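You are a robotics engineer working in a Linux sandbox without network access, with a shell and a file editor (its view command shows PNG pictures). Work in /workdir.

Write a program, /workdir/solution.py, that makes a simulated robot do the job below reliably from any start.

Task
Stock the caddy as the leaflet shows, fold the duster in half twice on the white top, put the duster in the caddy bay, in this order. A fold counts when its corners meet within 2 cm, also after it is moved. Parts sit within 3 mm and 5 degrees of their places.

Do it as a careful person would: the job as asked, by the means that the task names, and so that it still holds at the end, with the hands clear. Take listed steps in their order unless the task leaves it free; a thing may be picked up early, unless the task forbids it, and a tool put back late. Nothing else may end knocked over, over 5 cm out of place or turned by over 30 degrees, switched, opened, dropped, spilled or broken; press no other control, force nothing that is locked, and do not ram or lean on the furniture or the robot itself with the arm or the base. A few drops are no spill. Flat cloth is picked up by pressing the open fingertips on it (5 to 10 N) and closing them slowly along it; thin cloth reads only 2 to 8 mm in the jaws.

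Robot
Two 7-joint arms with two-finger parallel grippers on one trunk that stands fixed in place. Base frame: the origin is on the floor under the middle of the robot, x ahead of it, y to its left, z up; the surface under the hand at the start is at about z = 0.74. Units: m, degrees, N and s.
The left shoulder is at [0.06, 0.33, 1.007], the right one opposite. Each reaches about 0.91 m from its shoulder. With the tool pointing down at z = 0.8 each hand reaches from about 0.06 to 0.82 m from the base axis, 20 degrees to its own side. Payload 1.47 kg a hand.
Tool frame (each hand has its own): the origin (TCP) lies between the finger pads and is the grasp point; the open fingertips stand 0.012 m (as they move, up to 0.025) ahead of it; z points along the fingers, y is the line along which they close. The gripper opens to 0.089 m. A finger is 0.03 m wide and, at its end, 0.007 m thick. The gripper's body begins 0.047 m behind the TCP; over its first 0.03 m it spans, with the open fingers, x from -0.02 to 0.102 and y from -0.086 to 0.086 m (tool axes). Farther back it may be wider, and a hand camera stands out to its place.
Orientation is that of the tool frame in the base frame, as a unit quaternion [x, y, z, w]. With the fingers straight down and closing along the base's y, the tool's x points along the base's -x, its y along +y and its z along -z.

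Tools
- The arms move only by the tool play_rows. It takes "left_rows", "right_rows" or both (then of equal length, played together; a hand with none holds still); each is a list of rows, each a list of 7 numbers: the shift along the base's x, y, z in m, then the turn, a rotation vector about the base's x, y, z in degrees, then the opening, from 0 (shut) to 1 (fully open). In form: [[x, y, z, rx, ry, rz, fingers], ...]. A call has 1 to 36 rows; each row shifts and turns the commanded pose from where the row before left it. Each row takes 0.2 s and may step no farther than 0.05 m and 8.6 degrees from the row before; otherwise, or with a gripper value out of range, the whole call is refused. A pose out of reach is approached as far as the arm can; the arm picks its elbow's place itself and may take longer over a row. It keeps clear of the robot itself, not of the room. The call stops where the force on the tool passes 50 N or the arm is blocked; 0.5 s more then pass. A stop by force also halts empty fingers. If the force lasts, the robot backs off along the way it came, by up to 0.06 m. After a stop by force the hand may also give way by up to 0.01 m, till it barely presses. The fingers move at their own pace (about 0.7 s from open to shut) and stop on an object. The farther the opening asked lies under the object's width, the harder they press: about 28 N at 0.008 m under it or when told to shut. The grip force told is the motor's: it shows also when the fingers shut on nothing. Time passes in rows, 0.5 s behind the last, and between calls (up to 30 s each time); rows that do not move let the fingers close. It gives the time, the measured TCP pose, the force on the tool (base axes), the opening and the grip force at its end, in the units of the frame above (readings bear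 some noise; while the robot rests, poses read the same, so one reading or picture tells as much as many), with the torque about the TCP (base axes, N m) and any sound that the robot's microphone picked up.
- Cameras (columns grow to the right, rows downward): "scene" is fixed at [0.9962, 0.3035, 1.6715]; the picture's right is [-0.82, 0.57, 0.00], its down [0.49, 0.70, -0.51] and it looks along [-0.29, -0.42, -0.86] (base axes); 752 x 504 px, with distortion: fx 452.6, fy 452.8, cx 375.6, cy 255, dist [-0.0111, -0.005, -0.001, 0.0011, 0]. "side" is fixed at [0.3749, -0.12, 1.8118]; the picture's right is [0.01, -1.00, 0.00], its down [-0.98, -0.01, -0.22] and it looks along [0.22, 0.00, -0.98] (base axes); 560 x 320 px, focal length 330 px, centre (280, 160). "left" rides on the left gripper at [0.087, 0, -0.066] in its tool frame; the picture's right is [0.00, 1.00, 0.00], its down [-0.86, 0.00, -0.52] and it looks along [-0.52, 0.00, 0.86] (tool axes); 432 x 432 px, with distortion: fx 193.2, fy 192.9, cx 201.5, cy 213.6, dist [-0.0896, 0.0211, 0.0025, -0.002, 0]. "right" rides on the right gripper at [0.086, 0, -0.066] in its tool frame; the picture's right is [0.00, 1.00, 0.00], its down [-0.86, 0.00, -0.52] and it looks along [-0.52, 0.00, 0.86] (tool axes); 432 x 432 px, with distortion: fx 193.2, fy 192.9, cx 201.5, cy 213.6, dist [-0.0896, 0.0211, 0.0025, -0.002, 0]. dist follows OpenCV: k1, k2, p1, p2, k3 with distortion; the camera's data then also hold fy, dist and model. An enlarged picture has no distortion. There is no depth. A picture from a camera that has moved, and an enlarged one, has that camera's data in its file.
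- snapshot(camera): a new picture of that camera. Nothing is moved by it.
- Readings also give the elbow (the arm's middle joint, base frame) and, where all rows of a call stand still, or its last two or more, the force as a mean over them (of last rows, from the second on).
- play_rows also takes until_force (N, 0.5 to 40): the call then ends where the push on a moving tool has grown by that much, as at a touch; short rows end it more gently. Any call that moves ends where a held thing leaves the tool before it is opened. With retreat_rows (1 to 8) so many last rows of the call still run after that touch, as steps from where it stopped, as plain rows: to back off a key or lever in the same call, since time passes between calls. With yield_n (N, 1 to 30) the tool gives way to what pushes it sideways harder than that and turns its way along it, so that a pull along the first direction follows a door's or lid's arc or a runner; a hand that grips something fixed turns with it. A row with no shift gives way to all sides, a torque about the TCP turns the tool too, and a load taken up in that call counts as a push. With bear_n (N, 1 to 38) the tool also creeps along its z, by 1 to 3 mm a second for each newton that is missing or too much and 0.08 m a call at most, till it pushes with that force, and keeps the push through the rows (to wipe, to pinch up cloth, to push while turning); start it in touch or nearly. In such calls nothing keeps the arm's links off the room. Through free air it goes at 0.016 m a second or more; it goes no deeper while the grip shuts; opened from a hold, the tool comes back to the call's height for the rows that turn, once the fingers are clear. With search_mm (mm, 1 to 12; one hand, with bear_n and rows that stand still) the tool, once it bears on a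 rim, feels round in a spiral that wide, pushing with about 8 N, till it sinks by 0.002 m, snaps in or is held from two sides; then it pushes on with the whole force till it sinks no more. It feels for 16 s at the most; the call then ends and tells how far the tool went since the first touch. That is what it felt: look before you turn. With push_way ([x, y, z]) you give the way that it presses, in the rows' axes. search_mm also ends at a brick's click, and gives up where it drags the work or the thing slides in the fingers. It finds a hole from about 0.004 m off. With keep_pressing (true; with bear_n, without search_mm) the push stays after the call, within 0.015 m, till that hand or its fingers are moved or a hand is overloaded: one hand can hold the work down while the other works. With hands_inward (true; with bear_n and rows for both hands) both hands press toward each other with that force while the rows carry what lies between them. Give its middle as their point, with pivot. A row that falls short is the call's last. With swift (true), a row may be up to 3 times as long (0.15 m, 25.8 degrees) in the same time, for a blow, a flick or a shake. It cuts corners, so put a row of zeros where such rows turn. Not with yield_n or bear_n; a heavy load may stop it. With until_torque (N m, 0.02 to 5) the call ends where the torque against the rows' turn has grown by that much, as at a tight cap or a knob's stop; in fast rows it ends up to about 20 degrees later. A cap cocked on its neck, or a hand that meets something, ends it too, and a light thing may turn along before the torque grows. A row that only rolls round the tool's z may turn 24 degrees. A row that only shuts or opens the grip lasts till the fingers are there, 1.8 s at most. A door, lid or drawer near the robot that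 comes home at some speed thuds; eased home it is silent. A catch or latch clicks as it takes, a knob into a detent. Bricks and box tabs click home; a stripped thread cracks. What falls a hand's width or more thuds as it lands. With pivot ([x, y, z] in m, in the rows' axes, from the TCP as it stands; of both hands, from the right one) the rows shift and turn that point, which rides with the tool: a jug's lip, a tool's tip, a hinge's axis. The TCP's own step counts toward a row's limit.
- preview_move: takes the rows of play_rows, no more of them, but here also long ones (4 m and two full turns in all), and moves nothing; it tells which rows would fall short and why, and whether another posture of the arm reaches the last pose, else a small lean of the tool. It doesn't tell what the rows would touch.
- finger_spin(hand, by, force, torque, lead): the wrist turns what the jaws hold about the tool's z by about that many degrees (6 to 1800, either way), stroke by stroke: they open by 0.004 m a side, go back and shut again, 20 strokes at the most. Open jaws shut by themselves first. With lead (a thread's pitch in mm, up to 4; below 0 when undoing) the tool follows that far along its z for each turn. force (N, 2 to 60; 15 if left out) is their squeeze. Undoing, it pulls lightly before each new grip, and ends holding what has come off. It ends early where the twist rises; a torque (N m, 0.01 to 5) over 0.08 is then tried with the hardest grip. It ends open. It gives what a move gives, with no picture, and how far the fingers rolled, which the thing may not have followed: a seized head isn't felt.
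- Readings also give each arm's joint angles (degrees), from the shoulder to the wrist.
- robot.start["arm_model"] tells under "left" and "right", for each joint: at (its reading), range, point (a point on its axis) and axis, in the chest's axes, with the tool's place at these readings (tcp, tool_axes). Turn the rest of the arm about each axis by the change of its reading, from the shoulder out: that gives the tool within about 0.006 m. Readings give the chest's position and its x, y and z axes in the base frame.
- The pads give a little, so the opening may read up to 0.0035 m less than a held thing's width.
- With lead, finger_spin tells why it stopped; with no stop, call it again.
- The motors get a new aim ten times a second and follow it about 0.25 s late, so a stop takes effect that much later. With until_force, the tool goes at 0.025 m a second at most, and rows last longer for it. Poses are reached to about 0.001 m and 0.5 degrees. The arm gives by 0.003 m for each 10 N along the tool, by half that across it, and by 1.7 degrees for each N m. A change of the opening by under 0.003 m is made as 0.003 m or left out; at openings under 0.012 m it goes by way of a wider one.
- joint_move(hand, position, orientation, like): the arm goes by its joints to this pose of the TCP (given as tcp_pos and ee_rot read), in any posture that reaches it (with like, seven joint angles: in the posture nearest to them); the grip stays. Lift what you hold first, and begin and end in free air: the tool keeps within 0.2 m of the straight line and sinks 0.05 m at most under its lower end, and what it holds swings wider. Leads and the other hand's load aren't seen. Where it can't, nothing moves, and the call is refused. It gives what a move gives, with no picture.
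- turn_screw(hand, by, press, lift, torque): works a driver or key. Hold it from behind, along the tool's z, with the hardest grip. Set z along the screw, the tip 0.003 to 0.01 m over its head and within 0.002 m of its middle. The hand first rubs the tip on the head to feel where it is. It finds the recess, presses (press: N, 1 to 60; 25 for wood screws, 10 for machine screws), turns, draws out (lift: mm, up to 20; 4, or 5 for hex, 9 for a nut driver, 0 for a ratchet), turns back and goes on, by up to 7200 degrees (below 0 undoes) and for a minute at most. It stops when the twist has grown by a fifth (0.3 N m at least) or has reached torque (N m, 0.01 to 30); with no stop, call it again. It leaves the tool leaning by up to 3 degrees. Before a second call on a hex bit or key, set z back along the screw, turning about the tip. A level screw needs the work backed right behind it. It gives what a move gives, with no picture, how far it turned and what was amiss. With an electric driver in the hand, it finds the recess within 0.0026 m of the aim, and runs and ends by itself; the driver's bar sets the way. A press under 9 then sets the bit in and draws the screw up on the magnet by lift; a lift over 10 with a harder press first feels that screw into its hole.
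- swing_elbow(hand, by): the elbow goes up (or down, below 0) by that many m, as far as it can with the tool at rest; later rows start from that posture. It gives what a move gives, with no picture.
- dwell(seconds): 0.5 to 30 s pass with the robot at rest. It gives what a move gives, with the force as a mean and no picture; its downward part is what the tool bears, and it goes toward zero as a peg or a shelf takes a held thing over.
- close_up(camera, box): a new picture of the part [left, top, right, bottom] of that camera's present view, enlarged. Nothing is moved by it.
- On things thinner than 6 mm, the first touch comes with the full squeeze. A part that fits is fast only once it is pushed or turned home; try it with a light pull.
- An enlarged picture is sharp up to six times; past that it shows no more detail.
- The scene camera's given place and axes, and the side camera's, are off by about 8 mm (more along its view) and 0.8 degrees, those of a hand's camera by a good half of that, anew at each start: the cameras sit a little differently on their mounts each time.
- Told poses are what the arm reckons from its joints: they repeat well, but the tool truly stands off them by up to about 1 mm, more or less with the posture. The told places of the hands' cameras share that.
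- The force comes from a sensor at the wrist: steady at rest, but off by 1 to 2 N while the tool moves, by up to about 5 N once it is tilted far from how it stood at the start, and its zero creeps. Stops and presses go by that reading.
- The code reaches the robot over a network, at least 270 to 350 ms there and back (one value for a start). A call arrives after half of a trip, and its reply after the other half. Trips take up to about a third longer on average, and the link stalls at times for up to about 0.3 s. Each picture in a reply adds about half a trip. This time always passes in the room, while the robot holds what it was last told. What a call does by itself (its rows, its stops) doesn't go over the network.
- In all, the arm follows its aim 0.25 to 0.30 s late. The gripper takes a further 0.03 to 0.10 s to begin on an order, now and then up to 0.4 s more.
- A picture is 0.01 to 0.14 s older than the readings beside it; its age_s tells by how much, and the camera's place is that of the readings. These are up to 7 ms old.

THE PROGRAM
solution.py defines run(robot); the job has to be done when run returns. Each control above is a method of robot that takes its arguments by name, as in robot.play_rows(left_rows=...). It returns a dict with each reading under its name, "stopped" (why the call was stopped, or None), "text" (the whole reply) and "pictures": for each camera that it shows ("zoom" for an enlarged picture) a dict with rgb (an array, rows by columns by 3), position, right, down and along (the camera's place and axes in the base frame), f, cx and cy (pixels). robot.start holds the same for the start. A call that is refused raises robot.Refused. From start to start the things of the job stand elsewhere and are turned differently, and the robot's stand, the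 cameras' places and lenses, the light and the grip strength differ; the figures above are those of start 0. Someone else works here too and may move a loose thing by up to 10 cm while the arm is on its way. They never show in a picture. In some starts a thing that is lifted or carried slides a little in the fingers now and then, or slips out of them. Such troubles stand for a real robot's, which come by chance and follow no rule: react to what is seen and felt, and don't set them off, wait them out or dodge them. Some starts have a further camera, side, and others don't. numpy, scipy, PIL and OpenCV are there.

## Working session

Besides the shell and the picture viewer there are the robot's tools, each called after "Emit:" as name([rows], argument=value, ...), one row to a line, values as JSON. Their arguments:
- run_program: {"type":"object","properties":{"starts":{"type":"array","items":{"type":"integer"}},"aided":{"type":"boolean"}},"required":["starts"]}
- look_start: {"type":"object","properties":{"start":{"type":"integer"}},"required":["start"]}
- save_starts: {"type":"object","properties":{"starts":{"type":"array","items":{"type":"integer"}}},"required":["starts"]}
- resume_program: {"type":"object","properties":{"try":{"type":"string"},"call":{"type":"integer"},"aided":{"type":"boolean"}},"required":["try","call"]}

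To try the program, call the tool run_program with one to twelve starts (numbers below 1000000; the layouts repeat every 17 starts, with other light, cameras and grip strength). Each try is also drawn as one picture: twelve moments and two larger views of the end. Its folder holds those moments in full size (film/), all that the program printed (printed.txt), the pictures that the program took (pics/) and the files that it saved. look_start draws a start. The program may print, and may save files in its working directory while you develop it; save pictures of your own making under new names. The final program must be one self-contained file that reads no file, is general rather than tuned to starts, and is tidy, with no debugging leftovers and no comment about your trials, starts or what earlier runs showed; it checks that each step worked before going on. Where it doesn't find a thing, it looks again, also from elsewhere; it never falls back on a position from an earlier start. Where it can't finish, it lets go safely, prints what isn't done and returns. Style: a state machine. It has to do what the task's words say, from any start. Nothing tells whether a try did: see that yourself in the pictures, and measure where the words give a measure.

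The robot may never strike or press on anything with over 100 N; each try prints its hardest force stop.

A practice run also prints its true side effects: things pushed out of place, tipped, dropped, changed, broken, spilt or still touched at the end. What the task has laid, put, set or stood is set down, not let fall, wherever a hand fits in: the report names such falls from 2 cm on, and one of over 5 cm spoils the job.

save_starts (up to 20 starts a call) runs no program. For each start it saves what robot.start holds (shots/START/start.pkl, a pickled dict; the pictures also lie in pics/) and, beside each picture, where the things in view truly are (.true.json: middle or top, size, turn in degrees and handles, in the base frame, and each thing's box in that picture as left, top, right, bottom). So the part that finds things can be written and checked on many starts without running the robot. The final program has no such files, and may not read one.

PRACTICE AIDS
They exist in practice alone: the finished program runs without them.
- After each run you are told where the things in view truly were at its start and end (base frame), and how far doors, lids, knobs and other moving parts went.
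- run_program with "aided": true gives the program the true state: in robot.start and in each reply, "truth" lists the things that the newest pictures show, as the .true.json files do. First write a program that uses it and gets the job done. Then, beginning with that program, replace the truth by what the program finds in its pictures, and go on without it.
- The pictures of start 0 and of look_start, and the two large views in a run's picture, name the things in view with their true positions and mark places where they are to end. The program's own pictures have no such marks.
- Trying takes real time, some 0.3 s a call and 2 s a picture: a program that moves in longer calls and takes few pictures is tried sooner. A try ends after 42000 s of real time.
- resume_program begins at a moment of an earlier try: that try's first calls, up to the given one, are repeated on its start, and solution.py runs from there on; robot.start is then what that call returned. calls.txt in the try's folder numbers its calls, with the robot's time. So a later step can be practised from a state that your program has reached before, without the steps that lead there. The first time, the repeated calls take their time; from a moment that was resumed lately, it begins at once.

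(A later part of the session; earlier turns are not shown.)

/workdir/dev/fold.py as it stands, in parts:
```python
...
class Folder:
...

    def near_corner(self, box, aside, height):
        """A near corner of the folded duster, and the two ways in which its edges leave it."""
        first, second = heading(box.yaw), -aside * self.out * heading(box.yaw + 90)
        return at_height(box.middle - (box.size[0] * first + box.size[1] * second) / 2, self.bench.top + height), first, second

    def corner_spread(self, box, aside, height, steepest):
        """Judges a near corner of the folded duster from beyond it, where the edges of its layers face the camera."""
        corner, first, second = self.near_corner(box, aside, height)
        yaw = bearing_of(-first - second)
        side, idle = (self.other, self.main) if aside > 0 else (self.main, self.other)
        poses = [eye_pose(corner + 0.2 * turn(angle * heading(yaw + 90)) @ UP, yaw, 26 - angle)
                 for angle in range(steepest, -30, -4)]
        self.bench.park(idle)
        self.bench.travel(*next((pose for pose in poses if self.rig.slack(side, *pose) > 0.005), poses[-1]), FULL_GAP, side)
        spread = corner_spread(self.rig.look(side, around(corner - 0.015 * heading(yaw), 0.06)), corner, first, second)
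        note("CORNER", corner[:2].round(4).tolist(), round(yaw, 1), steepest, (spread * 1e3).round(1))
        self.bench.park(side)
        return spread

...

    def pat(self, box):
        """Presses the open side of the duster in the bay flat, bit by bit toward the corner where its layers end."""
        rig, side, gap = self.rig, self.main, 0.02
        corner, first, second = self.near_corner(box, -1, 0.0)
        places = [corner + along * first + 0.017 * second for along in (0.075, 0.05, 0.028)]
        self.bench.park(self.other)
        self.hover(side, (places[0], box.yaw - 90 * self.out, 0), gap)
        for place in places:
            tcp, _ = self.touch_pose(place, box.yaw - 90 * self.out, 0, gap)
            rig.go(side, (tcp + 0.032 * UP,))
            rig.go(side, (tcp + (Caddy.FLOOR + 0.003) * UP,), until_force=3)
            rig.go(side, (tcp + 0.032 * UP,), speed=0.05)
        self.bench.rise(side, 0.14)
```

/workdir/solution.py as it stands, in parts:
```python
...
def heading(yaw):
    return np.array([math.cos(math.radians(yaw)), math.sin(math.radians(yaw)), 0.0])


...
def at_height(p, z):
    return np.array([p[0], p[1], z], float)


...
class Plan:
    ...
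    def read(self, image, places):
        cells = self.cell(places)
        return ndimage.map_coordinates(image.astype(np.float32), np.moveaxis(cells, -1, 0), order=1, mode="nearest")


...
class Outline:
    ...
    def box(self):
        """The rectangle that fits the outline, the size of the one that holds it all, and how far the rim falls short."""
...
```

```bash
cd /workdir/dev; python3 - <<'E'
s=open('fold.py').read()
i=s.index("\n    def pat(self, box):")
s=s[:i]
a='''    def near_corner(self, box, aside, height):
        """A near corner of the folded duster, and the two ways in which its edges leave it."""
        first, second = heading(box.yaw), -aside * self.out * heading(box.yaw + 90)
        return at_height(box.middle - (box.size[0] * first + box.size[1] * second) / 2, self.bench.top + height), first, second

'''
assert a in s
s=s.replace(a,'')
b='''        corner, first, second = self.near_corner(box, aside, height)
'''
assert b in s
s=s.replace(b,'''        first, second = heading(box.yaw), -aside * self.out * heading(box.yaw + 90)
        corner = at_height(box.middle - (box.size[0] * first + box.size[1] * second) / 2, self.bench.top + height)
''')
open('fold.py','w').write(s)
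E
./clean; awk 'length>130' ../solution.py | wc -l; python3 -m pyflakes ../solution.py 2>&1 | head; sed -n 1,420p ../solution.py
```

```text
2203 ../solution.py
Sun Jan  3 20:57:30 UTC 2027
0
python3.13: No module named pyflakes
"""Stocks the caddy, folds the duster in half twice on the white top and lays it in the caddy's bay.

The state machine is the class Job at the end. Everything is found by the two hand cameras."""

import collections
import contextlib
import enum
import functools
import itertools
import math

import cv2
import numpy as np
from scipy import ndimage, optimize
from scipy.spatial.transform import Rotation

UP = np.array([0.0, 0.0, 1.0])
DOWN = [0.0, 0.0, -1.0]
FULL_GAP = 0.0889
SIDES = ("left", "right")
OUTWARD = {"left": 1, "right": -1}
LEAN = 30.0


def unit(v):
    v = np.asarray(v, float)
    return v / max(np.linalg.norm(v), 1e-12)


def heading(yaw):
    return np.array([math.cos(math.radians(yaw)), math.sin(math.radians(yaw)), 0.0])


def bearing_of(v):
    return math.degrees(math.atan2(v[1], v[0]))


def wrap(angle, period=360.0):
    return (angle + period / 2) % period - period / 2


def at_height(p, z):
    return np.array([p[0], p[1], z], float)


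def turn(rotvec_deg):
    return Rotation.from_rotvec(rotvec_deg, degrees=True).as_matrix()


def turn_between(a, b):
    return Rotation.from_matrix(b @ a.T).as_rotvec(degrees=True)


def tool_axes(yaw, lean=0.0, roll=0.0):
    """Tool axes with the camera on the side of `yaw` and the fingers leaning that way by `lean`."""
    h, t = heading(yaw), math.radians(lean)
    z = math.sin(t) * h - math.cos(t) * UP
    x = math.cos(t) * h + math.sin(t) * UP
    return turn(h * roll) @ np.column_stack([x, np.cross(z, x), z])


def tip_length(gap):
    """How far the fingertips stand ahead of the TCP at this opening."""
    return 0.012 + math.sqrt(0.055 ** 2 - (gap / 2 - 0.009) ** 2) - 0.042


# ---------------------------------------------------------------- pictures

CAMERA_AT = np.array([0.0864, 0.0, -0.0662])
CAMERA_AXES = np.array([[0.0, -0.8558, -0.5173], [1.0, 0.0, 0.0], [0.0, -0.5173, 0.8558]])


def camera_pose(picture):
    u, _, vt = np.linalg.svd(np.column_stack([picture["right"], picture["down"], picture["along"]]))
    return np.array(picture["position"], float), u @ vt


def tool_pose(picture, camera_at=CAMERA_AT):
    """The pose of the tool whose camera took this picture."""
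    centre, axes = camera_pose(picture)
    return centre - axes @ CAMERA_AXES.T @ camera_at, axes @ CAMERA_AXES.T


def convex_mask(shape, figures):
    """The cells within the convex hulls of figures, each given by its (column, row) points."""
    mask = np.zeros(shape, np.uint8)
    for points in figures:
        cv2.fillConvexPoly(mask, cv2.convexHull(points.round().astype(np.int32)), 1)
    return mask > 0


class View:
    """A hand camera's picture, with the geometry and the colour measures that go with it."""

    def __init__(self, picture, gap, white=None, mount=np.zeros(6)):
        self.rgb = np.ascontiguousarray(picture["rgb"])
        self.told = camera_pose(picture)
        self.K = np.array([[picture["f"], 0, picture["cx"]], [0, picture.get("fy", picture["f"]), picture["cy"]],
                           [0, 0, 1.0]])
        self.dist = np.array(picture.get("dist", np.zeros(5)), float)
        self.gap = gap
        self.hidden = np.zeros(self.rgb.shape[:2], bool)
        self.remount(mount)
        smooth = cv2.GaussianBlur(self.rgb.astype(np.float32), (0, 0), 0.8) + 2.0
        self.white = white_of(smooth) if white is None else white
        r, g, b = np.moveaxis(smooth / self.white.astype(np.float32), -1, 0)
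        self.light = (r + g + b) / 3
        self.warm = (r - b) / (r + b)
        self.red = (r - g) / (r + g)
        self.yellow = (g - b) / (g + b) - self.red
        self.ground = self.light * np.exp(3 * np.clip(self.warm, 0, 0.2))

    def remount(self, mount):
        """Corrects the told camera by a shift (m) and a turn (degrees) in its own axes."""
        self.centre = self.told[0] + self.told[1] @ mount[:3]
        self.axes = self.told[1] @ turn(mount[3:])

    def project(self, points):
        q = (np.asarray(points, float) - self.centre) @ self.axes
        depth = np.maximum(q[..., 2], 1e-4)
        x, y = q[..., 0] / depth, q[..., 1] / depth
        k1, k2, p1, p2, k3 = self.dist
        r2 = np.minimum(x * x + y * y, 4.0)
        s = 1 + r2 * (k1 + r2 * (k2 + r2 * k3))
        u = x * s + 2 * p1 * x * y + p2 * (r2 + 2 * x * x)
        v = y * s + p1 * (r2 + 2 * y * y) + 2 * p2 * x * y
        return np.stack([self.K[0, 0] * u + self.K[0, 2], self.K[1, 1] * v + self.K[1, 2]], -1)

    def own_rays(self, pixels):
        px = np.asarray(pixels, float)
        stop = (cv2.TERM_CRITERIA_COUNT, 20, 0)
        xy = cv2.undistortPointsIter(px.reshape(-1, 1, 2), self.K, self.dist, None, None, stop).reshape(px.shape)
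        return np.concatenate([xy, np.ones(px.shape[:-1] + (1,))], -1)

    def on_level(self, own_rays, z):
        d = own_rays @ self.axes.T
        return self.centre + d * ((z - self.centre[2]) / d[..., 2])[..., None]

    def hide(self, hulls):
        """From now on, what lies behind these convex things counts as not seen."""
        self.hidden = convex_mask(self.rgb.shape[:2], map(self.project, hulls))

    def clear(self, points, margin=0.002):
        """Which points lie in the picture and are not hidden, as by the camera's own gripper."""
        px = self.project(points)
        rows, columns = self.rgb.shape[:2]
        ok = (px[..., 0] > 1) & (px[..., 0] < columns - 2) & (px[..., 1] > 1) & (px[..., 1] < rows - 2)
        cells = np.where(ok[..., None], px, 0).round().astype(int)
        ok &= ~self.hidden[cells[..., 1], cells[..., 0]]
        eye = CAMERA_AT + CAMERA_AXES @ ((self.centre - self.told[0]) @ self.told[1])
        way = ((np.asarray(points) - self.centre) @ self.told[1] @ CAMERA_AXES.T).astype(np.float32)
        way[np.abs(way) < 1e-9] = 1e-9
        half, tip = self.gap / 2, tip_length(self.gap)
        boxes = [((-0.04, -0.058, -0.16), (0.034, 0.058, -0.041))]
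        for s in (1, -1):
            boxes += [((-0.015, s * half, tip - 0.045), (0.015, s * (half + 0.007), tip)),
                      ((-0.016, s * half, tip - 0.06), (0.016, s * (half + 0.018), tip - 0.013)),
                      ((-0.017, s * half, tip - 0.1), (0.017, s * (half + 0.05), tip - 0.04))]
        for a, b in boxes:
            near = (np.minimum(a, b) - margin - eye).astype(np.float32) / way
            far = (np.maximum(a, b) + margin - eye).astype(np.float32) / way
            enter, leave = np.minimum(near, far).max(-1), np.maximum(near, far).min(-1)
            ok &= ~((enter < leave) & (enter < 1) & (leave > 0))
        return ok

    def sample(self, image, points):
        px = self.project(points).astype(np.float32)
        return cv2.remap(image, px[..., 0], px[..., 1], cv2.INTER_LINEAR, borderMode=cv2.BORDER_REPLICATE)

    def edges(self, image, points, normals, reach, width=0.0006):
        """Along each normal, the offset at which the image rises most steeply, and by how much."""
        offsets = np.linspace(-reach, reach, 41)
        lines = points[:, None] + normals[:, None] * offsets[:, None]
        rise = self.sample(image, lines + normals[:, None] * width) - self.sample(image, lines - normals[:, None] * width)
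        best = np.clip(rise.argmax(1), 1, 39)
        a, b, c = (rise[np.arange(len(best)), best + k] for k in (-1, 0, 1))
        found = offsets[best] + np.clip(0.5 * (a - c) / np.minimum(a - 2 * b + c, -1e-9), -1, 1) * reach / 20
        seen = (b >= a) & (b >= c) & self.clear(points + normals * (found[:, None] + 2 * width))
        return found, np.where(seen, b, 0.0)


def white_of(rgb):
    """The colour of the white top, which fills much of a picture taken from above."""
    px = rgb[:rgb.shape[0] // 2].reshape(-1, 3)
    px = px[(px.max(1) - px.min(1)) < 0.33 * px.max(1)]
    low, high = np.percentile(px.sum(1), [45, 85])
    return np.median(px[(px.sum(1) >= low) & (px.sum(1) <= high)], axis=0)


class Plan:
    """A raster over a level rectangle: rows run along x, columns along y."""

    def __init__(self, low, high, step):
        self.low, self.step = np.array(low[:2], float), step
        self.xy = np.stack(np.meshgrid(np.arange(low[0], high[0], step), np.arange(low[1], high[1], step),
                                       indexing="ij"), -1)
        self.shape = self.xy.shape[:2]

    def at(self, z):
        return np.concatenate([self.xy, np.full(self.shape + (1,), z)], -1)

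    def place(self, cells):
        return self.low + np.asarray(cells, float) * self.step

    def cell(self, places):
        return (np.asarray(places, float)[..., :2] - self.low) / self.step

    def mean(self, views, z, image_of):
        """The mean of the views' images on a level, and how many views see each cell."""
        level, (total, seen) = self.at(z), np.zeros((2,) + self.shape, np.float32)
        for view in views:
            ok = view.clear(level)
            total += ok * view.sample(image_of(view).astype(np.float32), level)
            seen += ok
        return total / np.maximum(seen, 1), seen

    def read(self, image, places):
        cells = self.cell(places)
        return ndimage.map_coordinates(image.astype(np.float32), np.moveaxis(cells, -1, 0), order=1, mode="nearest")


def spokes(count):
    angles = (np.arange(count) + 0.5) * 2 * math.pi / count
    return np.column_stack([np.cos(angles), np.sin(angles), np.zeros(count)])


# ---------------------------------------------------------------- the caddy

def robust_fit(misfit, start, scale, prior, spread, tolerance):
    """Gauss-Newton fit that sets outliers aside and keeps near a prior. Gives the fit and its misfits."""
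    x, scale = np.array(start, float), np.array(scale, float)
    for _ in range(5):
        r = misfit(x)
        J = np.column_stack([(misfit(x + d) - r) * 100 for d in np.diag(scale / 100)])
        w = 1 / np.sqrt(1 + (r / tolerance) ** 2) / tolerance
        A = np.vstack([J * w[:, None], np.diag(scale / spread)])
        x = x - scale * np.linalg.lstsq(A, np.concatenate([r * w, (x - prior) / spread]), rcond=None)[0]
    return x, misfit(x)


def solid(middle, top, radius=0.0, half=(0.0, 0.0), yaw=0.0):
    """An upright column on a rounded rectangle, as a row of numbers."""
    return [middle[0], middle[1], top, radius, half[0], half[1], math.radians(yaw)]


def offsets_from(solids, points):
    """For every solid and point, how far the point lies beside it and how far above it."""
    x, y, top, radius, a, b, yaw = np.asarray(solids).T[:, :, None]
    dx, dy = points[:, 0] - x, points[:, 1] - y
    along, across = np.abs(dx * np.cos(yaw) + dy * np.sin(yaw)), np.abs(dy * np.cos(yaw) - dx * np.sin(yaw))
    return np.hypot(np.maximum(along - a, 0), np.maximum(across - b, 0)) - radius, points[:, 2] - top


def room_among(solids, points):
    """How far the nearest of the points stays from the solids."""
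    return np.maximum(*offsets_from(solids, points)).min()


class Caddy:
    """The caddy's pose. Its origin is the middle hole, on top of the block; its x runs from bay to block."""

    BLOCK, WALL, FLOOR = 0.028, 0.036, 0.006
    FRONT, BACK, HALF = 0.0263, -0.319, 0.1247
    BAY_MIDDLE, BAY_HALF = -0.2075, np.array([0.1055, 0.119])
    PITCH, HOLE, PIN_ROW = 0.048, 0.014, -0.058

    def __init__(self, origin, yaw):
        self.origin, self.yaw = np.array(origin, float), yaw

    def world(self, points):
        return np.asarray(points, float) @ turn([0, 0, self.yaw]).T + self.origin

    def local(self, points):
        return (np.asarray(points, float)[..., :2] - self.origin[:2]) @ turn([0, 0, self.yaw])[:2, :2]

    def distance(self, points):
        """Level distance from the caddy's outline, zero within it."""
        q = self.local(points)
        ahead = np.maximum(np.maximum(q[..., 0] - self.FRONT, self.BACK - q[..., 0]), 0)
        return np.hypot(ahead, np.maximum(np.abs(q[..., 1]) - self.HALF, 0))

    def in_bay(self, points, margin=0.0):
        return (np.abs(self.local(points) - [self.BAY_MIDDLE, 0]) < self.BAY_HALF - margin).all(-1)

    def on_block(self, points, margin=0.0):
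        q = self.local(points)
        return ((q[..., 0] < self.FRONT - margin) & (q[..., 0] > self.BAY_MIDDLE + self.BAY_HALF[0] + margin)
                & (np.abs(q[..., 1]) < self.HALF - margin))

    def fittings(self):
        """The hulls of the holes' rims and of the pins."""
        pin = np.vstack([0.007 * spokes(8) + [self.PIN_ROW, 0, z] for z in (0.0, 0.02)])
        return [self.world(shape + [0, k * self.PITCH, 0]) for shape in (self.HOLE * spokes(16), pin) for k in range(-2, 3)]

    def solids(self):
        """The block, the bay's four walls and the pins."""
        near, far, side = self.BAY_MIDDLE - self.BAY_HALF[0], self.BAY_MIDDLE + self.BAY_HALF[0], self.BAY_HALF[1]
        wall = self.WALL - self.BLOCK
        boxes = [(far, self.FRONT, -self.HALF, self.HALF, 0.0), (self.BACK, near, -self.HALF, self.HALF, wall),
                 (far, far + 0.006, -self.HALF, self.HALF, wall), (self.BACK, far, side, self.HALF, wall),
                 (self.BACK, far, -self.HALF, -side, wall)]
        pins = [solid(self.world([self.PIN_ROW, k * self.PITCH, 0]), self.origin[2] + 0.03, 0.005) for k in range(-2, 3)]
        return [solid(self.world([(a + b) / 2, (c + d) / 2, 0]), self.origin[2] + z, 0.0, ((b - a) / 2, (d - c) / 2), self.yaw)
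                for a, b, c, d, z in boxes] + pins

    @classmethod
    def outline(cls):
        """Points and normals of the block's edges: the rims of the holes, then the outer edges."""
        ring = spokes(32)
        rims = np.concatenate([[0, k * cls.PITCH, 0] + cls.HOLE * ring for k in range(-2, 3)])
        outer = [([cls.FRONT, b, 0], [-1, 0, 0]) for b in np.linspace(-0.115, 0.115, 60)]
        outer += [([a, s * cls.HALF, 0], [0, -s, 0]) for a in np.linspace(-0.085, 0.02, 30) for s in (1, -1)]
        points = np.vstack([rims, [p for p, _ in outer]])
        normals = np.vstack([np.tile(ring, (5, 1)), [n for _, n in outer]])
        return points, normals, np.arange(len(points)) >= len(rims)


def find_caddy(views, top):
    """Matches the caddy's shape to the wood seen on the top, to within about a centimetre."""
    plan = Plan([0.25, -0.9], [1.25, 0.9], 0.004)
    wood, seen = plan.mean(views, top + Caddy.BLOCK, lambda view: np.clip((view.warm - 0.11) / 0.05, -1, 1))
    light, _ = plan.mean(views, top + Caddy.BLOCK, lambda view: view.light)
    dips = np.clip((cv2.medianBlur(cv2.blur(light, (9, 9)), 5) - light) / 0.08, 0, 1) * (seen > 0)
    patch = Plan([-0.24, -0.24], [0.24 + plan.step / 2] * 2, plan.step)
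    middle = (Caddy.FRONT + Caddy.BACK) / 2
    best = (-np.inf, None)
    for yaw in range(-180, 180, 3):
        model = Caddy(-middle * heading(yaw), yaw)
        away, q = model.distance(patch.xy), model.local(patch.xy)
        inside, rim = away == 0, (away > 0.004) & (away < 0.025)
        holes = (np.hypot(q[..., 0], wrap(q[..., 1], Caddy.PITCH)) < Caddy.HOLE) & inside
        shape = (0.5 * inside / inside.sum() - 0.5 * rim / rim.sum()).astype(np.float32)
        score = cv2.filter2D(wood, -1, shape, borderType=cv2.BORDER_CONSTANT)
        score += 0.25 * cv2.filter2D(dips, -1, (holes / holes.sum()).astype(np.float32))
        cell = np.unravel_index(score.argmax(), score.shape)
        if score[cell] > best[0]:
            best = (score[cell], Caddy(at_height(plan.place(cell), top + Caddy.BLOCK) + model.origin, yaw))
    return best[1] if best[0] > 0.6 else None


def fit_caddy(views, caddy, mount, calibrate=False, filled=(), reaches=(0.01, 0.005, 0.0025, 0.0015)):
    """Fits the block's edges in the views; with `calibrate` also its height and the camera's mount.

    Gives the caddy, the mount and the share of the visible edge points that fit."""
    points, normals, outer = Caddy.outline()
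    wanted = outer | ~np.isin(np.round(points[:, 1] / Caddy.PITCH), filled)
    points, normals, outer = points[wanted], normals[wanted], outer[wanted]
    x = np.r_[caddy.origin, caddy.yaw, mount]
    free = np.arange(10) if calibrate else np.array([0, 1, 3])
    prior = np.r_[x[:4], np.zeros(6)][free]
    scale = np.array([0.001] * 3 + [0.3] + [0.001] * 3 + [0.3] * 3)[free]
    spread = np.array([0.05, 0.05, 0.005, 10, 0.001, 0.001, 0.002, 0.1, 0.1, 0.1])[free]

    def placed(x):
        return Caddy(x[:3], x[3]).world(points), normals @ turn([0, 0, x[3]]).T

    def misfit(part):
        y = x.copy()
        y[free] = part
        P, N = placed(y)
        out = []
        for view, (ok, rays) in zip(views, found):
            view.remount(y[4:])
            out.append(((view.on_level(rays, y[2]) - P[ok]) * N[ok]).sum(1))
        return np.concatenate(out)

    for reach in reaches:
        P, N = placed(x)
        found, visible = [], 0
        for view in views:
            view.remount(x[4:])
            width = max(0.0006, reach / 8)
            offset, rise = np.where(outer, view.edges(view.warm, P, N, reach, width),
                                    view.edges(view.light, P, N, reach, width))
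            usable = view.clear(P) & (~outer | (((view.centre - P) * N).sum(1) > 0))
            ok = usable & (rise > np.where(outer, 0.04, 0.02))
            visible += usable.sum()
            found.append((ok, view.own_rays(view.project(P + N * offset[:, None]))[ok]))
        if sum(ok.sum() for ok, _ in found) < 30:
            return caddy, mount, 0.0
        x[free], rest = robust_fit(misfit, x[free], scale, prior, spread, reach / 5)
    return Caddy(x[:3], x[3]), x[4:], (np.abs(rest) < (0.001 if calibrate else 0.0006)).sum() / visible


# ---------------------------------------------------------------- the loose parts

Kind = collections.namedtuple("Kind", "name radius height grip_depth pin seats")
CAPACITOR = Kind("capacitor", 0.0133, 0.052, 0.021, -0.022, (2, 1, 0, -1, -2))
BEARING = Kind("bearing", 0.016, 0.010, 0.009, 0.018, (2, 1, 0))
BOBBIN = Kind("bobbin", 0.0153, 0.026, 0.022, 0.030, (-1, -2))
KINDS = (CAPACITOR, BEARING, BOBBIN)
SEAL = (0.0090, 0.0133)


class Part:
    """A round part, known by the middle of its lower end and by its axis."""

    def __init__(self, kind, foot, axis=UP, score=1.0):
        self.kind, self.foot, self.axis, self.score = kind, np.asarray(foot, float), np.asarray(axis, float), score
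        self.middle = self.foot + self.axis * kind.height / 2
        self.lying = abs(self.axis[2]) < 0.5
        self.level = self.middle[2] - abs(self.axis[2]) * kind.height / 2 - math.hypot(*self.axis[:2]) * kind.radius

    def moved(self, shift, twist):
        return Part(self.kind, shift + twist @ self.foot, twist @ self.axis, self.score)

    def reversed(self):
        return Part(self.kind, 2 * self.middle - self.foot, -self.axis, self.score)

    def hull(self, margin=0.0):
        across = unit(np.cross(self.axis, UP if self.lying else heading(0)))
        ring = spokes(16)[:, :2] @ [across, np.cross(self.axis, across)] * (self.kind.radius + margin)
        return np.vstack([self.middle + ring + s * (self.kind.height / 2 + margin) * self.axis for s in (1, -1)])

    def solid(self):
        if self.lying:
            return solid(self.middle, self.middle[2] + self.kind.radius, 0.0, (self.kind.height / 2, self.kind.radius),
                         bearing_of(self.axis))
        return solid(self.foot, self.foot[2] + self.kind.height, self.kind.radius)
```

```bash
cd /workdir/dev; cat rig.py; cat main.py
```

```text
# ---------------------------------------------------------------- the robot

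SHORT = "fell short"


class Trouble(Exception):
    """A step did not work out."""


class Slip(Trouble):
    """What the fingers held has left them."""


class Blocked(Trouble):
    """An arm has met something in the room."""


class Rig:
    """The two arms and their cameras, moved by poses instead of rows."""

    def __init__(self, robot):
        self.robot = robot
        self.state = dict(robot.start)
        self.asked = {s: FULL_GAP for s in SIDES}
        self.lens = {s: dict(robot.start["pictures"][s]) for s in SIDES}
        self.white = {s: None for s in SIDES}
        self.mount = {s: np.zeros(6) for s in SIDES}
        self.model = robot.start["arm_model"]
        self.chest = np.array(robot.start["chest position"]), np.array(robot.start["chest axes"]).T
        self.shoulder = {s: self.chest[0] + self.chest[1] @ self.model[s]["point"][0] for s in SIDES}
        self.camera_at = {s: self.camera_place(s) for s in SIDES}
        self.bias = {s: tool_pose(self.lens[s], self.camera_at[s])[0] - self.state[s + "_tcp_pos"] for s in SIDES}

    def camera_place(self, side):
        """Where a camera sits on its tool. A small mismatch is the pose reading's own offset, a large one the camera's."""
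        tcp, axes = tool_pose(self.lens[side])
        off = (tcp - self.state[side + "_tcp_pos"]) @ axes @ CAMERA_AXES
        return CAMERA_AT + CAMERA_AXES @ np.where(np.abs(off) > 0.002, off, 0.0)

    def call(self, name, **arguments):
        reply = getattr(self.robot, name)(**arguments)
        self.state.update(reply)
        stopped = reply["stopped"] or ""
        if "passed its limit" in stopped or ("blocked" in stopped and ("leant" in reply["text"] or name == "joint_move")):
            raise Blocked(f"{name} {stopped}")
        return reply

    def pos(self, side):
        return self.bias[side] + self.state[side + "_tcp_pos"]

    def axes(self, side):
        return Rotation.from_quat(self.state[side + "_ee_rot"]).as_matrix()

    def gap(self, side):
        return self.state[side + "_finger_gap"]

    def azimuth(self, side, point):
        return bearing_of(np.asarray(point)[:2] - self.shoulder[side][:2])

    def slack(self, side, tcp, axes):
        """By how much the arm is longer than this pose needs."""
        wrist = tcp - 0.247 * axes[:, 2] - self.shoulder[side]
        along = wrist @ axes[:, 2]
        return 0.646 - math.hypot(np.linalg.norm(wrist - along * axes[:, 2]) - 0.076, along)

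    def move(self, speed=0.22, spin=40.0, least=1, settle=0, left=None, right=None, **options):
        """Plays straight legs through (position, axes, gap) waypoints; None keeps a value. Gives why it stopped."""
        legs, goals = {}, {}
        for side, way in (("left", left), ("right", right)):
            if way is not None:
                poses = [(self.pos(side), self.axes(side), self.asked[side])]
                for point in way:
                    point = tuple(point) + (None,) * (3 - len(point))
                    poses.append(tuple(old if new is None else new for old, new in zip(poses[-1], point)))
                goals[side] = poses[-1]
                legs[side] = [(np.asarray(b[0], float) - a[0], turn_between(a[1], b[1]), a[2], b[2])
                              for a, b in zip(poses, poses[1:])]
        counts = [max(least, *(math.ceil(max(np.linalg.norm(shift) / speed, np.linalg.norm(twist) / spin) / 0.2)
                               for shift, twist, _, _ in both)) for both in zip(*legs.values())]
        holding = any(self.gap(s) - self.asked[s] > 0.0018 and goals[s][2] <= self.asked[s] + 1e-6 for s in goals)
        rows = {}
        for side, way in legs.items():
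            rows[side] = [[*map(float, shift / n), *map(float, twist / n),
                           float(np.clip((a + (b - a) * (i + 1) / n) / FULL_GAP, 0, 1))]
                          for (shift, twist, a, b), n in zip(way, counts) for i in range(n)]
            rows[side] += [[0.0] * 6 + rows[side][-1][6:]] * settle
        for i in range(0, sum(counts) + settle, 36):
            reply = self.call("play_rows", **{s + "_rows": r[i:i + 36] for s, r in rows.items()}, **options)
            for side in rows:
                self.asked[side] = rows[side][i:i + 36][-1][6] * FULL_GAP
            if "left the tool" in (reply["stopped"] or ""):
                if holding:
                    raise Slip("something slipped out of the fingers")
                return self.move(speed, spin, least, settle, **{s: [goal] for s, goal in goals.items()}, **options)
            if reply["stopped"]:
                return reply["stopped"]
        for side, (tcp, axes, _) in goals.items():
            off = np.linalg.norm(self.pos(side) - tcp), np.linalg.norm(turn_between(self.axes(side), axes))
            if "bear_n" not in options and (off[0] > 0.005 or off[1] > 2.5):
                return SHORT
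        return None

    def go(self, side, *way, **options):
        return self.move(**{side: way}, **options)

    def grip(self, side, gap, rows=1):
        return self.go(side, (None, None, gap), least=rows, settle=1)

    def pose_at(self, side, joints):
        """The tool's pose at these joint angles."""
        model = self.model[side]
        tcp, axes = np.array(model["tcp"]), np.array(model["tool_axes"]).T
        for point, axis, angle, told in list(zip(model["point"], model["axis"], joints, model["at"]))[::-1]:
            twist = turn(np.multiply(axis, angle - told))
            tcp, axes = point + twist @ (tcp - point), twist @ axes
        return self.chest[0] + self.chest[1] @ tcp, self.chest[1] @ axes

    def swing(self, side, tcp, axes, like=None):
        """Goes to a pose in free air by the joints; unless told how, it ends with the elbow up.

        An elbow that leans back and outward is first drawn in, so that it sweeps no room beside the robot."""
        joints = self.state[side + "_joint angles"]
        legs = [(tcp, axes, like or [35 - OUTWARD[side] * self.azimuth(side, tcp), 15, -40, 115, 25, 45, -15])]
        if joints[1] < -10 and joints[0] > 50:
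            upright = [joints[0] / 2, 0, joints[2] / 2, 100, 0, 75, joints[6]]
            legs.insert(0, (*self.pose_at(side, upright), upright))
        for position, turned, posture in legs:
            try:
                self.call("joint_move", hand=side, position=[float(v) for v in position], like=posture,
                          orientation=Rotation.from_matrix(turned).as_quat().tolist())
            except self.robot.Refused:
                self.go(side, (position, turned))

    def flipped(self, side):
        """Whether the wrist or the shoulder has gone over backward, which shortens the arm's reach."""
        joints = self.state[side + "_joint angles"]
        return joints[5] < 0 or abs(joints[4]) > 140 or (joints[1] < 0 and abs(joints[2]) > 110)

    def travel(self, side, tcp, axes, gap, safe):
        """A straight move through free air; an awkward posture is first mended at the height `safe`."""
        if not self.flipped(side):
            stopped = self.go(side, (tcp, axes, gap))
            if stopped and (stopped != SHORT or "other arm" in self.state["text"]):
                raise Trouble("the hand's way was not free")
            if not stopped and not self.flipped(side):
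                return
        here = self.pos(side)
        self.go(side, (at_height(here, max(here[2], safe)),))
        self.swing(side, at_height(tcp, max(tcp[2], safe)), axes)
        if self.go(side, (tcp, axes, gap)):
            raise Trouble("a pose was not reached")

    def look(self, side, at=None):
        """A picture by a hand's camera, enlarged to just hold the points `at`."""
        if at is None:
            picture = self.call("snapshot", camera=side)["pictures"][side]
        else:
            R = self.axes(side)
            right, down, along = (R @ CAMERA_AXES).T
            eye = self.pos(side) + R @ self.camera_at[side]
            lens = dict(self.lens[side], position=eye, right=right, down=down, along=along)
            size = np.array(lens["rgb"].shape[1::-1])
            px = np.clip(View(lens, 0.0, np.ones(3), self.mount[side]).project(np.reshape(at, (-1, 3))), 0, size)
            half = np.clip(np.ptp(px, axis=0).max() / 2 + 4, size.min() / 12, size.min() * 0.4)
            middle = np.clip((px.min(0) + px.max(0)) / 2, half, size - half)
            box = [int(v) for v in (*(middle - half), *(middle + half))]
            picture = self.call("close_up", camera=side, box=box)["pictures"]["zoom"]
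        view = View(picture, self.gap(side), self.white[side], self.mount[side])
        self.white[side] = view.white
        tcp, axes = tool_pose(picture, self.camera_at[side])
        self.state[side + "_tcp_pos"] = tcp - self.bias[side]
        self.state[side + "_ee_rot"] = Rotation.from_matrix(axes).as_quat()
        return view


def eye_pose(eye, yaw, lean=LEAN):
    """The tool pose that puts the camera at `eye`."""
    axes = tool_axes(yaw, lean)
    return np.asarray(eye, float) - axes @ CAMERA_AT, axes


def aim_pose(target, distance, yaw, lean=LEAN):
    """The tool pose that shows `target` a little above the picture's middle, clear of the fingers."""
    camera = tool_axes(yaw, lean) @ CAMERA_AXES
    return eye_pose(target - distance * unit(camera[:, 2] - 0.25 * camera[:, 1]), yaw, lean)


def around(point, radius):
    return np.asarray(point, float) + radius * spokes(8)


@functools.lru_cache(None)
def hand_points(gap):
    """Points on the fingers, their links, the gripper's body and the camera, in the tool's axes."""
    tip = tip_length(gap)
    profile = [(0, 0), (0.007, 0), (0.007, 0.012), (0.013, 0.013), (0.013, 0.026), (0.015, 0.04), (0.03, 0.055),
               (0.046, 0.07), (0, 0.02)]
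    points = [(x, s * (gap / 2 + out), tip - back) for out, back in profile for s in (1, -1)
              for x in np.linspace(-0.015, 0.015, 5)]
    body = [(-0.024, -0.041, 0.05), (0.03, -0.041, 0.05), (0.102, -0.047, 0.025), (-0.06, -0.085, 0.04), (-0.06, -0.12, 0.04)]
    return np.array(points + [(x, y, z) for x, z, half in body for y in np.linspace(-half, half, 7)])


# ---------------------------------------------------------------- the job

class State(enum.Enum):
    FIND_CADDY = enum.auto()
    STOCK = enum.auto()
    SEARCH = enum.auto()
    CHECK_STOCK = enum.auto()
    OPEN_OUT = enum.auto()
    FOLD_ONCE = enum.auto()
    FOLD_TWICE = enum.auto()
    CHECK_FOLD = enum.auto()
    STOW = enum.auto()
    CHECK_BAY = enum.auto()
    DONE = enum.auto()


STOCKING = (State.FIND_CADDY, State.STOCK, State.SEARCH, State.CHECK_STOCK)
PLACES = [(kind, index) for kind in KINDS for index in kind.seats]


class Job:
    """The state machine. Each state looks whether the step before has worked, acts, and names the next state."""

    SETBACKS, OPENINGS = 24, 120
    WHOLE, FLAP, OVERHANG = SQUARE - 0.014, 0.048, 0.034

    def __init__(self, robot):
        self.rig = Rig(robot)
        self.bench = Bench(self.rig)
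        self.stocker, self.folder = Stocker(self.bench), None
        self.state = State.FIND_CADDY
        self.setbacks, self.repeats, self.searches = 0, 0, 0
        self.openings, self.lays, self.by_edge = 0, 0, False

    def run(self):
        while self.state is not State.DONE and self.setbacks < self.SETBACKS and self.openings < self.OPENINGS:
            note("STATE", self.state.name, self.rig.state["time_s"])
            try:
                following = getattr(self, self.state.name.lower())()
            except (Trouble, self.rig.robot.Refused) as trouble:
                print(f"{self.state.name}: {trouble}")
                note("TROUBLE", trouble)
                self.setbacks += 5 if isinstance(trouble, Blocked) else 1
                following = self.recover()
            self.repeats = self.repeats + 1 if following is self.state else 0
            self.state = following
        self.finish()

    def recover(self):
        """Frees the hands after a step that failed, and names the state to go on from."""
        with contextlib.suppress(Trouble, self.rig.robot.Refused):
            self.free_hands()
            if self.state in STOCKING and self.bench.front:
                self.bench.relocate_caddy()
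                self.bench.survey(False)
        if self.state in STOCKING or not (self.folder.disturbed or self.repeats > 1):
            return self.state
        return State.OPEN_OUT

    def free_hands(self):
        if self.folder:
            self.folder.put_down()
        elif self.stocker.holds():
            self.stocker.put_aside()
        elif self.stocker.held:
            self.stocker.let_go()

    def finish(self):
        with contextlib.suppress(Trouble, self.rig.robot.Refused):
            self.free_hands()
            for side in SIDES:
                self.bench.rise(side, 0.14)
                self.bench.park(side)
        missing = len(self.empty_places())
        if missing:
            print(f"Not done: {missing} of the caddy's places are not stocked.")
        if self.state is not State.DONE:
            print("Not done: the duster is not folded twice and in the bay.")
        elif not missing:
            print("Done: the caddy is stocked and the duster lies folded in its bay.")

    def find_caddy(self):
        self.bench.find_caddy()
        self.bench.calibrate()
        self.bench.survey(False)
        return State.STOCK

    def empty_places(self):
        return [place for place in PLACES if place not in self.bench.seated]

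    def stock(self):
        if not self.empty_places():
            return State.CHECK_STOCK
        kind, index = self.empty_places()[0]
        part = self.stocker.choose(kind)
        if part is None:
            return State.SEARCH
        if not part.lying and self.stocker.pick(part):
            self.stocker.place(index)
            self.searches = 0
        else:
            self.setbacks += 0.5
            if part.lying:
                self.stocker.right(part)
            self.bench.survey(False)
        return State.STOCK

    def search(self):
        """Looks all over for a missing part. One that does not show, or has defied being taken, may be leaning on something."""
        kind, _ = self.empty_places()[0]
        self.setbacks, self.searches = self.setbacks + 2, self.searches + 1
        views = self.bench.survey(True)
        if self.searches % 2 == 0 or self.stocker.choose(kind) is None:
            part = self.bench.find_askew(kind, views)
            if part:
                self.stocker.fetch(part)
                self.bench.survey(False)
        return State.STOCK

    def check_stock(self):
        self.stocker.check()
        if len(self.bench.seated) < len(PLACES):
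            self.setbacks += 1
            self.bench.survey(True)
            return State.STOCK
        self.folder, self.setbacks = Folder(self.bench), 0
        return State.OPEN_OUT

    def look(self, thickness=0.003):
        self.folder.disturbed = False
        return self.folder.look(thickness)

    def open_out(self, outline=None):
        """Lays the duster out by a whole edge if one lies free, else by two of its tips."""
        folder, outline = self.folder, outline or self.look()
        self.openings, self.lays = self.openings + 1, self.lays + 1
        share, whim = outline.area / SQUARE ** 2, min(0.02 * self.openings, 0.2)
        spread = share > 0.57 or (self.state is State.FOLD_TWICE and share > 0.43)
        edges = [edge for edge in outline.full_edges() if (edge.length > self.WHOLE and edge.inward[0] > 0) or not self.by_edge]
        edges = sorted(edges, key=lambda edge: (edge.length < self.WHOLE, edge.middle[0])) if spread and self.lays < 6 else []
        self.by_edge = False
        for spots in filter(None, (folder.edge_spots(outline, edge, self.FLAP, 0.016) for edge in edges)):
            note("BY EDGE")
            folder.pinch(outline, spots, 0.044)
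            folder.lay_flat(0.0, SQUARE - self.FLAP - 0.015)
            self.by_edge = True
            return State.FOLD_ONCE
        outline = folder.look_closer(outline)
        spots = share > 0.45 and self.lays < 2 and folder.pair_spots(outline, whim)
        if spots:
            note("BY PAIR")
            folder.pinch(outline, spots, 0.046, flat=False)
        else:
            note("BY DRAW")
            self.lays = 0
            side = folder.draw_out(outline, whim)
            if side == folder.main or not folder.take_second_tip(whim, self.repeats % 4 == 3):
                folder.release([side], 0.05)
                return State.OPEN_OUT
        folder.lay_flat(0.1, 0.29)
        return State.FOLD_ONCE

    def fold_once(self):
        folder, outline = self.folder, self.look()
        for edge in outline.full_edges():
            spans = np.array([outline.span(edge.middle + depth * edge.inward, edge.along) for depth in (0.02, 0.1, 0.17, 0.21)])
            note("edge", bearing_of(edge.inward), edge.length, spans.round(3).tolist())
            spots = folder.edge_spots(outline, edge, SQUARE / 2, 0.013)
            square = edge.length > self.WHOLE and outline.crisp(edge) and np.abs(np.abs(spans) - SQUARE / 2).max() < 0.018
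            if spots and self.by_edge and edge.inward[0] > 0.95 and square:
                self.by_edge = False
                folder.pinch(outline, spots, 0.044)
                folder.fold(0.03, 0.014)
                return State.FOLD_TWICE
        return self.open_out(outline)

    def folded(self, outline, width, excess, lack):
        """The outline's box if it is that of a duster folded to this width, else None. Layers that are askew make it larger."""
        box = outline.box()
        note("box", box.middle[:2], box.yaw, box.size, box.outer, box.lack)
        beyond = np.array([box.size, box.outer]) - [SQUARE / 2, width]
        fits = beyond.min() > -0.009 - lack / 3 and beyond.max() < excess and box.lack < lack
        return box if fits and outline.smooth() else None

    def corners_meet(self, box, sides, height, steepest, limits):
        """Whether all layers end together at the near corners on these sides. The last attempts do with less margin."""
        limits = np.add(limits, np.interp(self.openings / self.OPENINGS, (0.6, 1.0), (0.0, 0.004)))
        return all((self.folder.corner_spread(box, aside, height, steepest) < limits).all() for aside in sides)

    def fold_twice(self):
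        folder, outline = self.folder, self.look()
        box = self.folded(outline, SQUARE, 0.012, 0.012)
        spots = box and folder.cross_spots(box)
        if not spots or not self.corners_meet(box, (1, -1), 0.002, 38, (0.009, 0.013)):
            return self.open_out(outline)
        folder.pinch_both_layers(outline, spots)
        folder.fold(-0.05, 0.018)
        return State.CHECK_FOLD

    def check_fold(self):
        outline = self.look(0.006)
        box = self.folded(outline, SQUARE / 2, 0.011, 0.009)
        if box and box.size[0] > SQUARE / 2 and self.corners_meet(box, (-1,), 0.002, 42, (0.006, 0.013)):
            return State.STOW
        self.folder.hint = outline.middle - SQUARE / 4 * np.array([1, self.folder.out, 0]), 0.6
        return self.open_out(outline)

    def stow(self):
        """Slides the open edges out over the top's edge, takes the duster by them and lays it in the bay."""
        folder, outline = self.folder, self.look(0.006)
        box = self.folded(outline, SQUARE / 2, 0.02, 0.02)
        if not box or self.repeats > 5:
            return self.open_out(outline)
        goal = folder.place(SQUARE / 2 + 0.003 - self.OVERHANG - box.size[0] / 2, -0.04, 0.0)
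        shift = goal - at_height(box.middle, self.bench.top)
        twist = folder.square_on - box.yaw
        if abs(shift[0]) > 0.005 or abs(shift[1]) > 0.03 or abs(twist) > 4:
            folder.shove(outline, box, box.yaw, twist, shift)
            return State.STOW
        folder.lay_in_bay(folder.take_overhang(box))
        return State.CHECK_BAY

    def check_bay(self):
        outline = self.look(Caddy.FLOOR + 0.006)
        box = self.folded(outline, SQUARE / 2, 0.0165, 0.02)
        inside = box and self.bench.caddy.in_bay(outline.rim, -0.003).all()
        if inside and self.corners_meet(box, (-1,), Caddy.FLOOR + 0.002, 34, (0.008, 0.0135)):
            return State.DONE
        return self.open_out(outline)


def run(robot):
    Job(robot).run()
```

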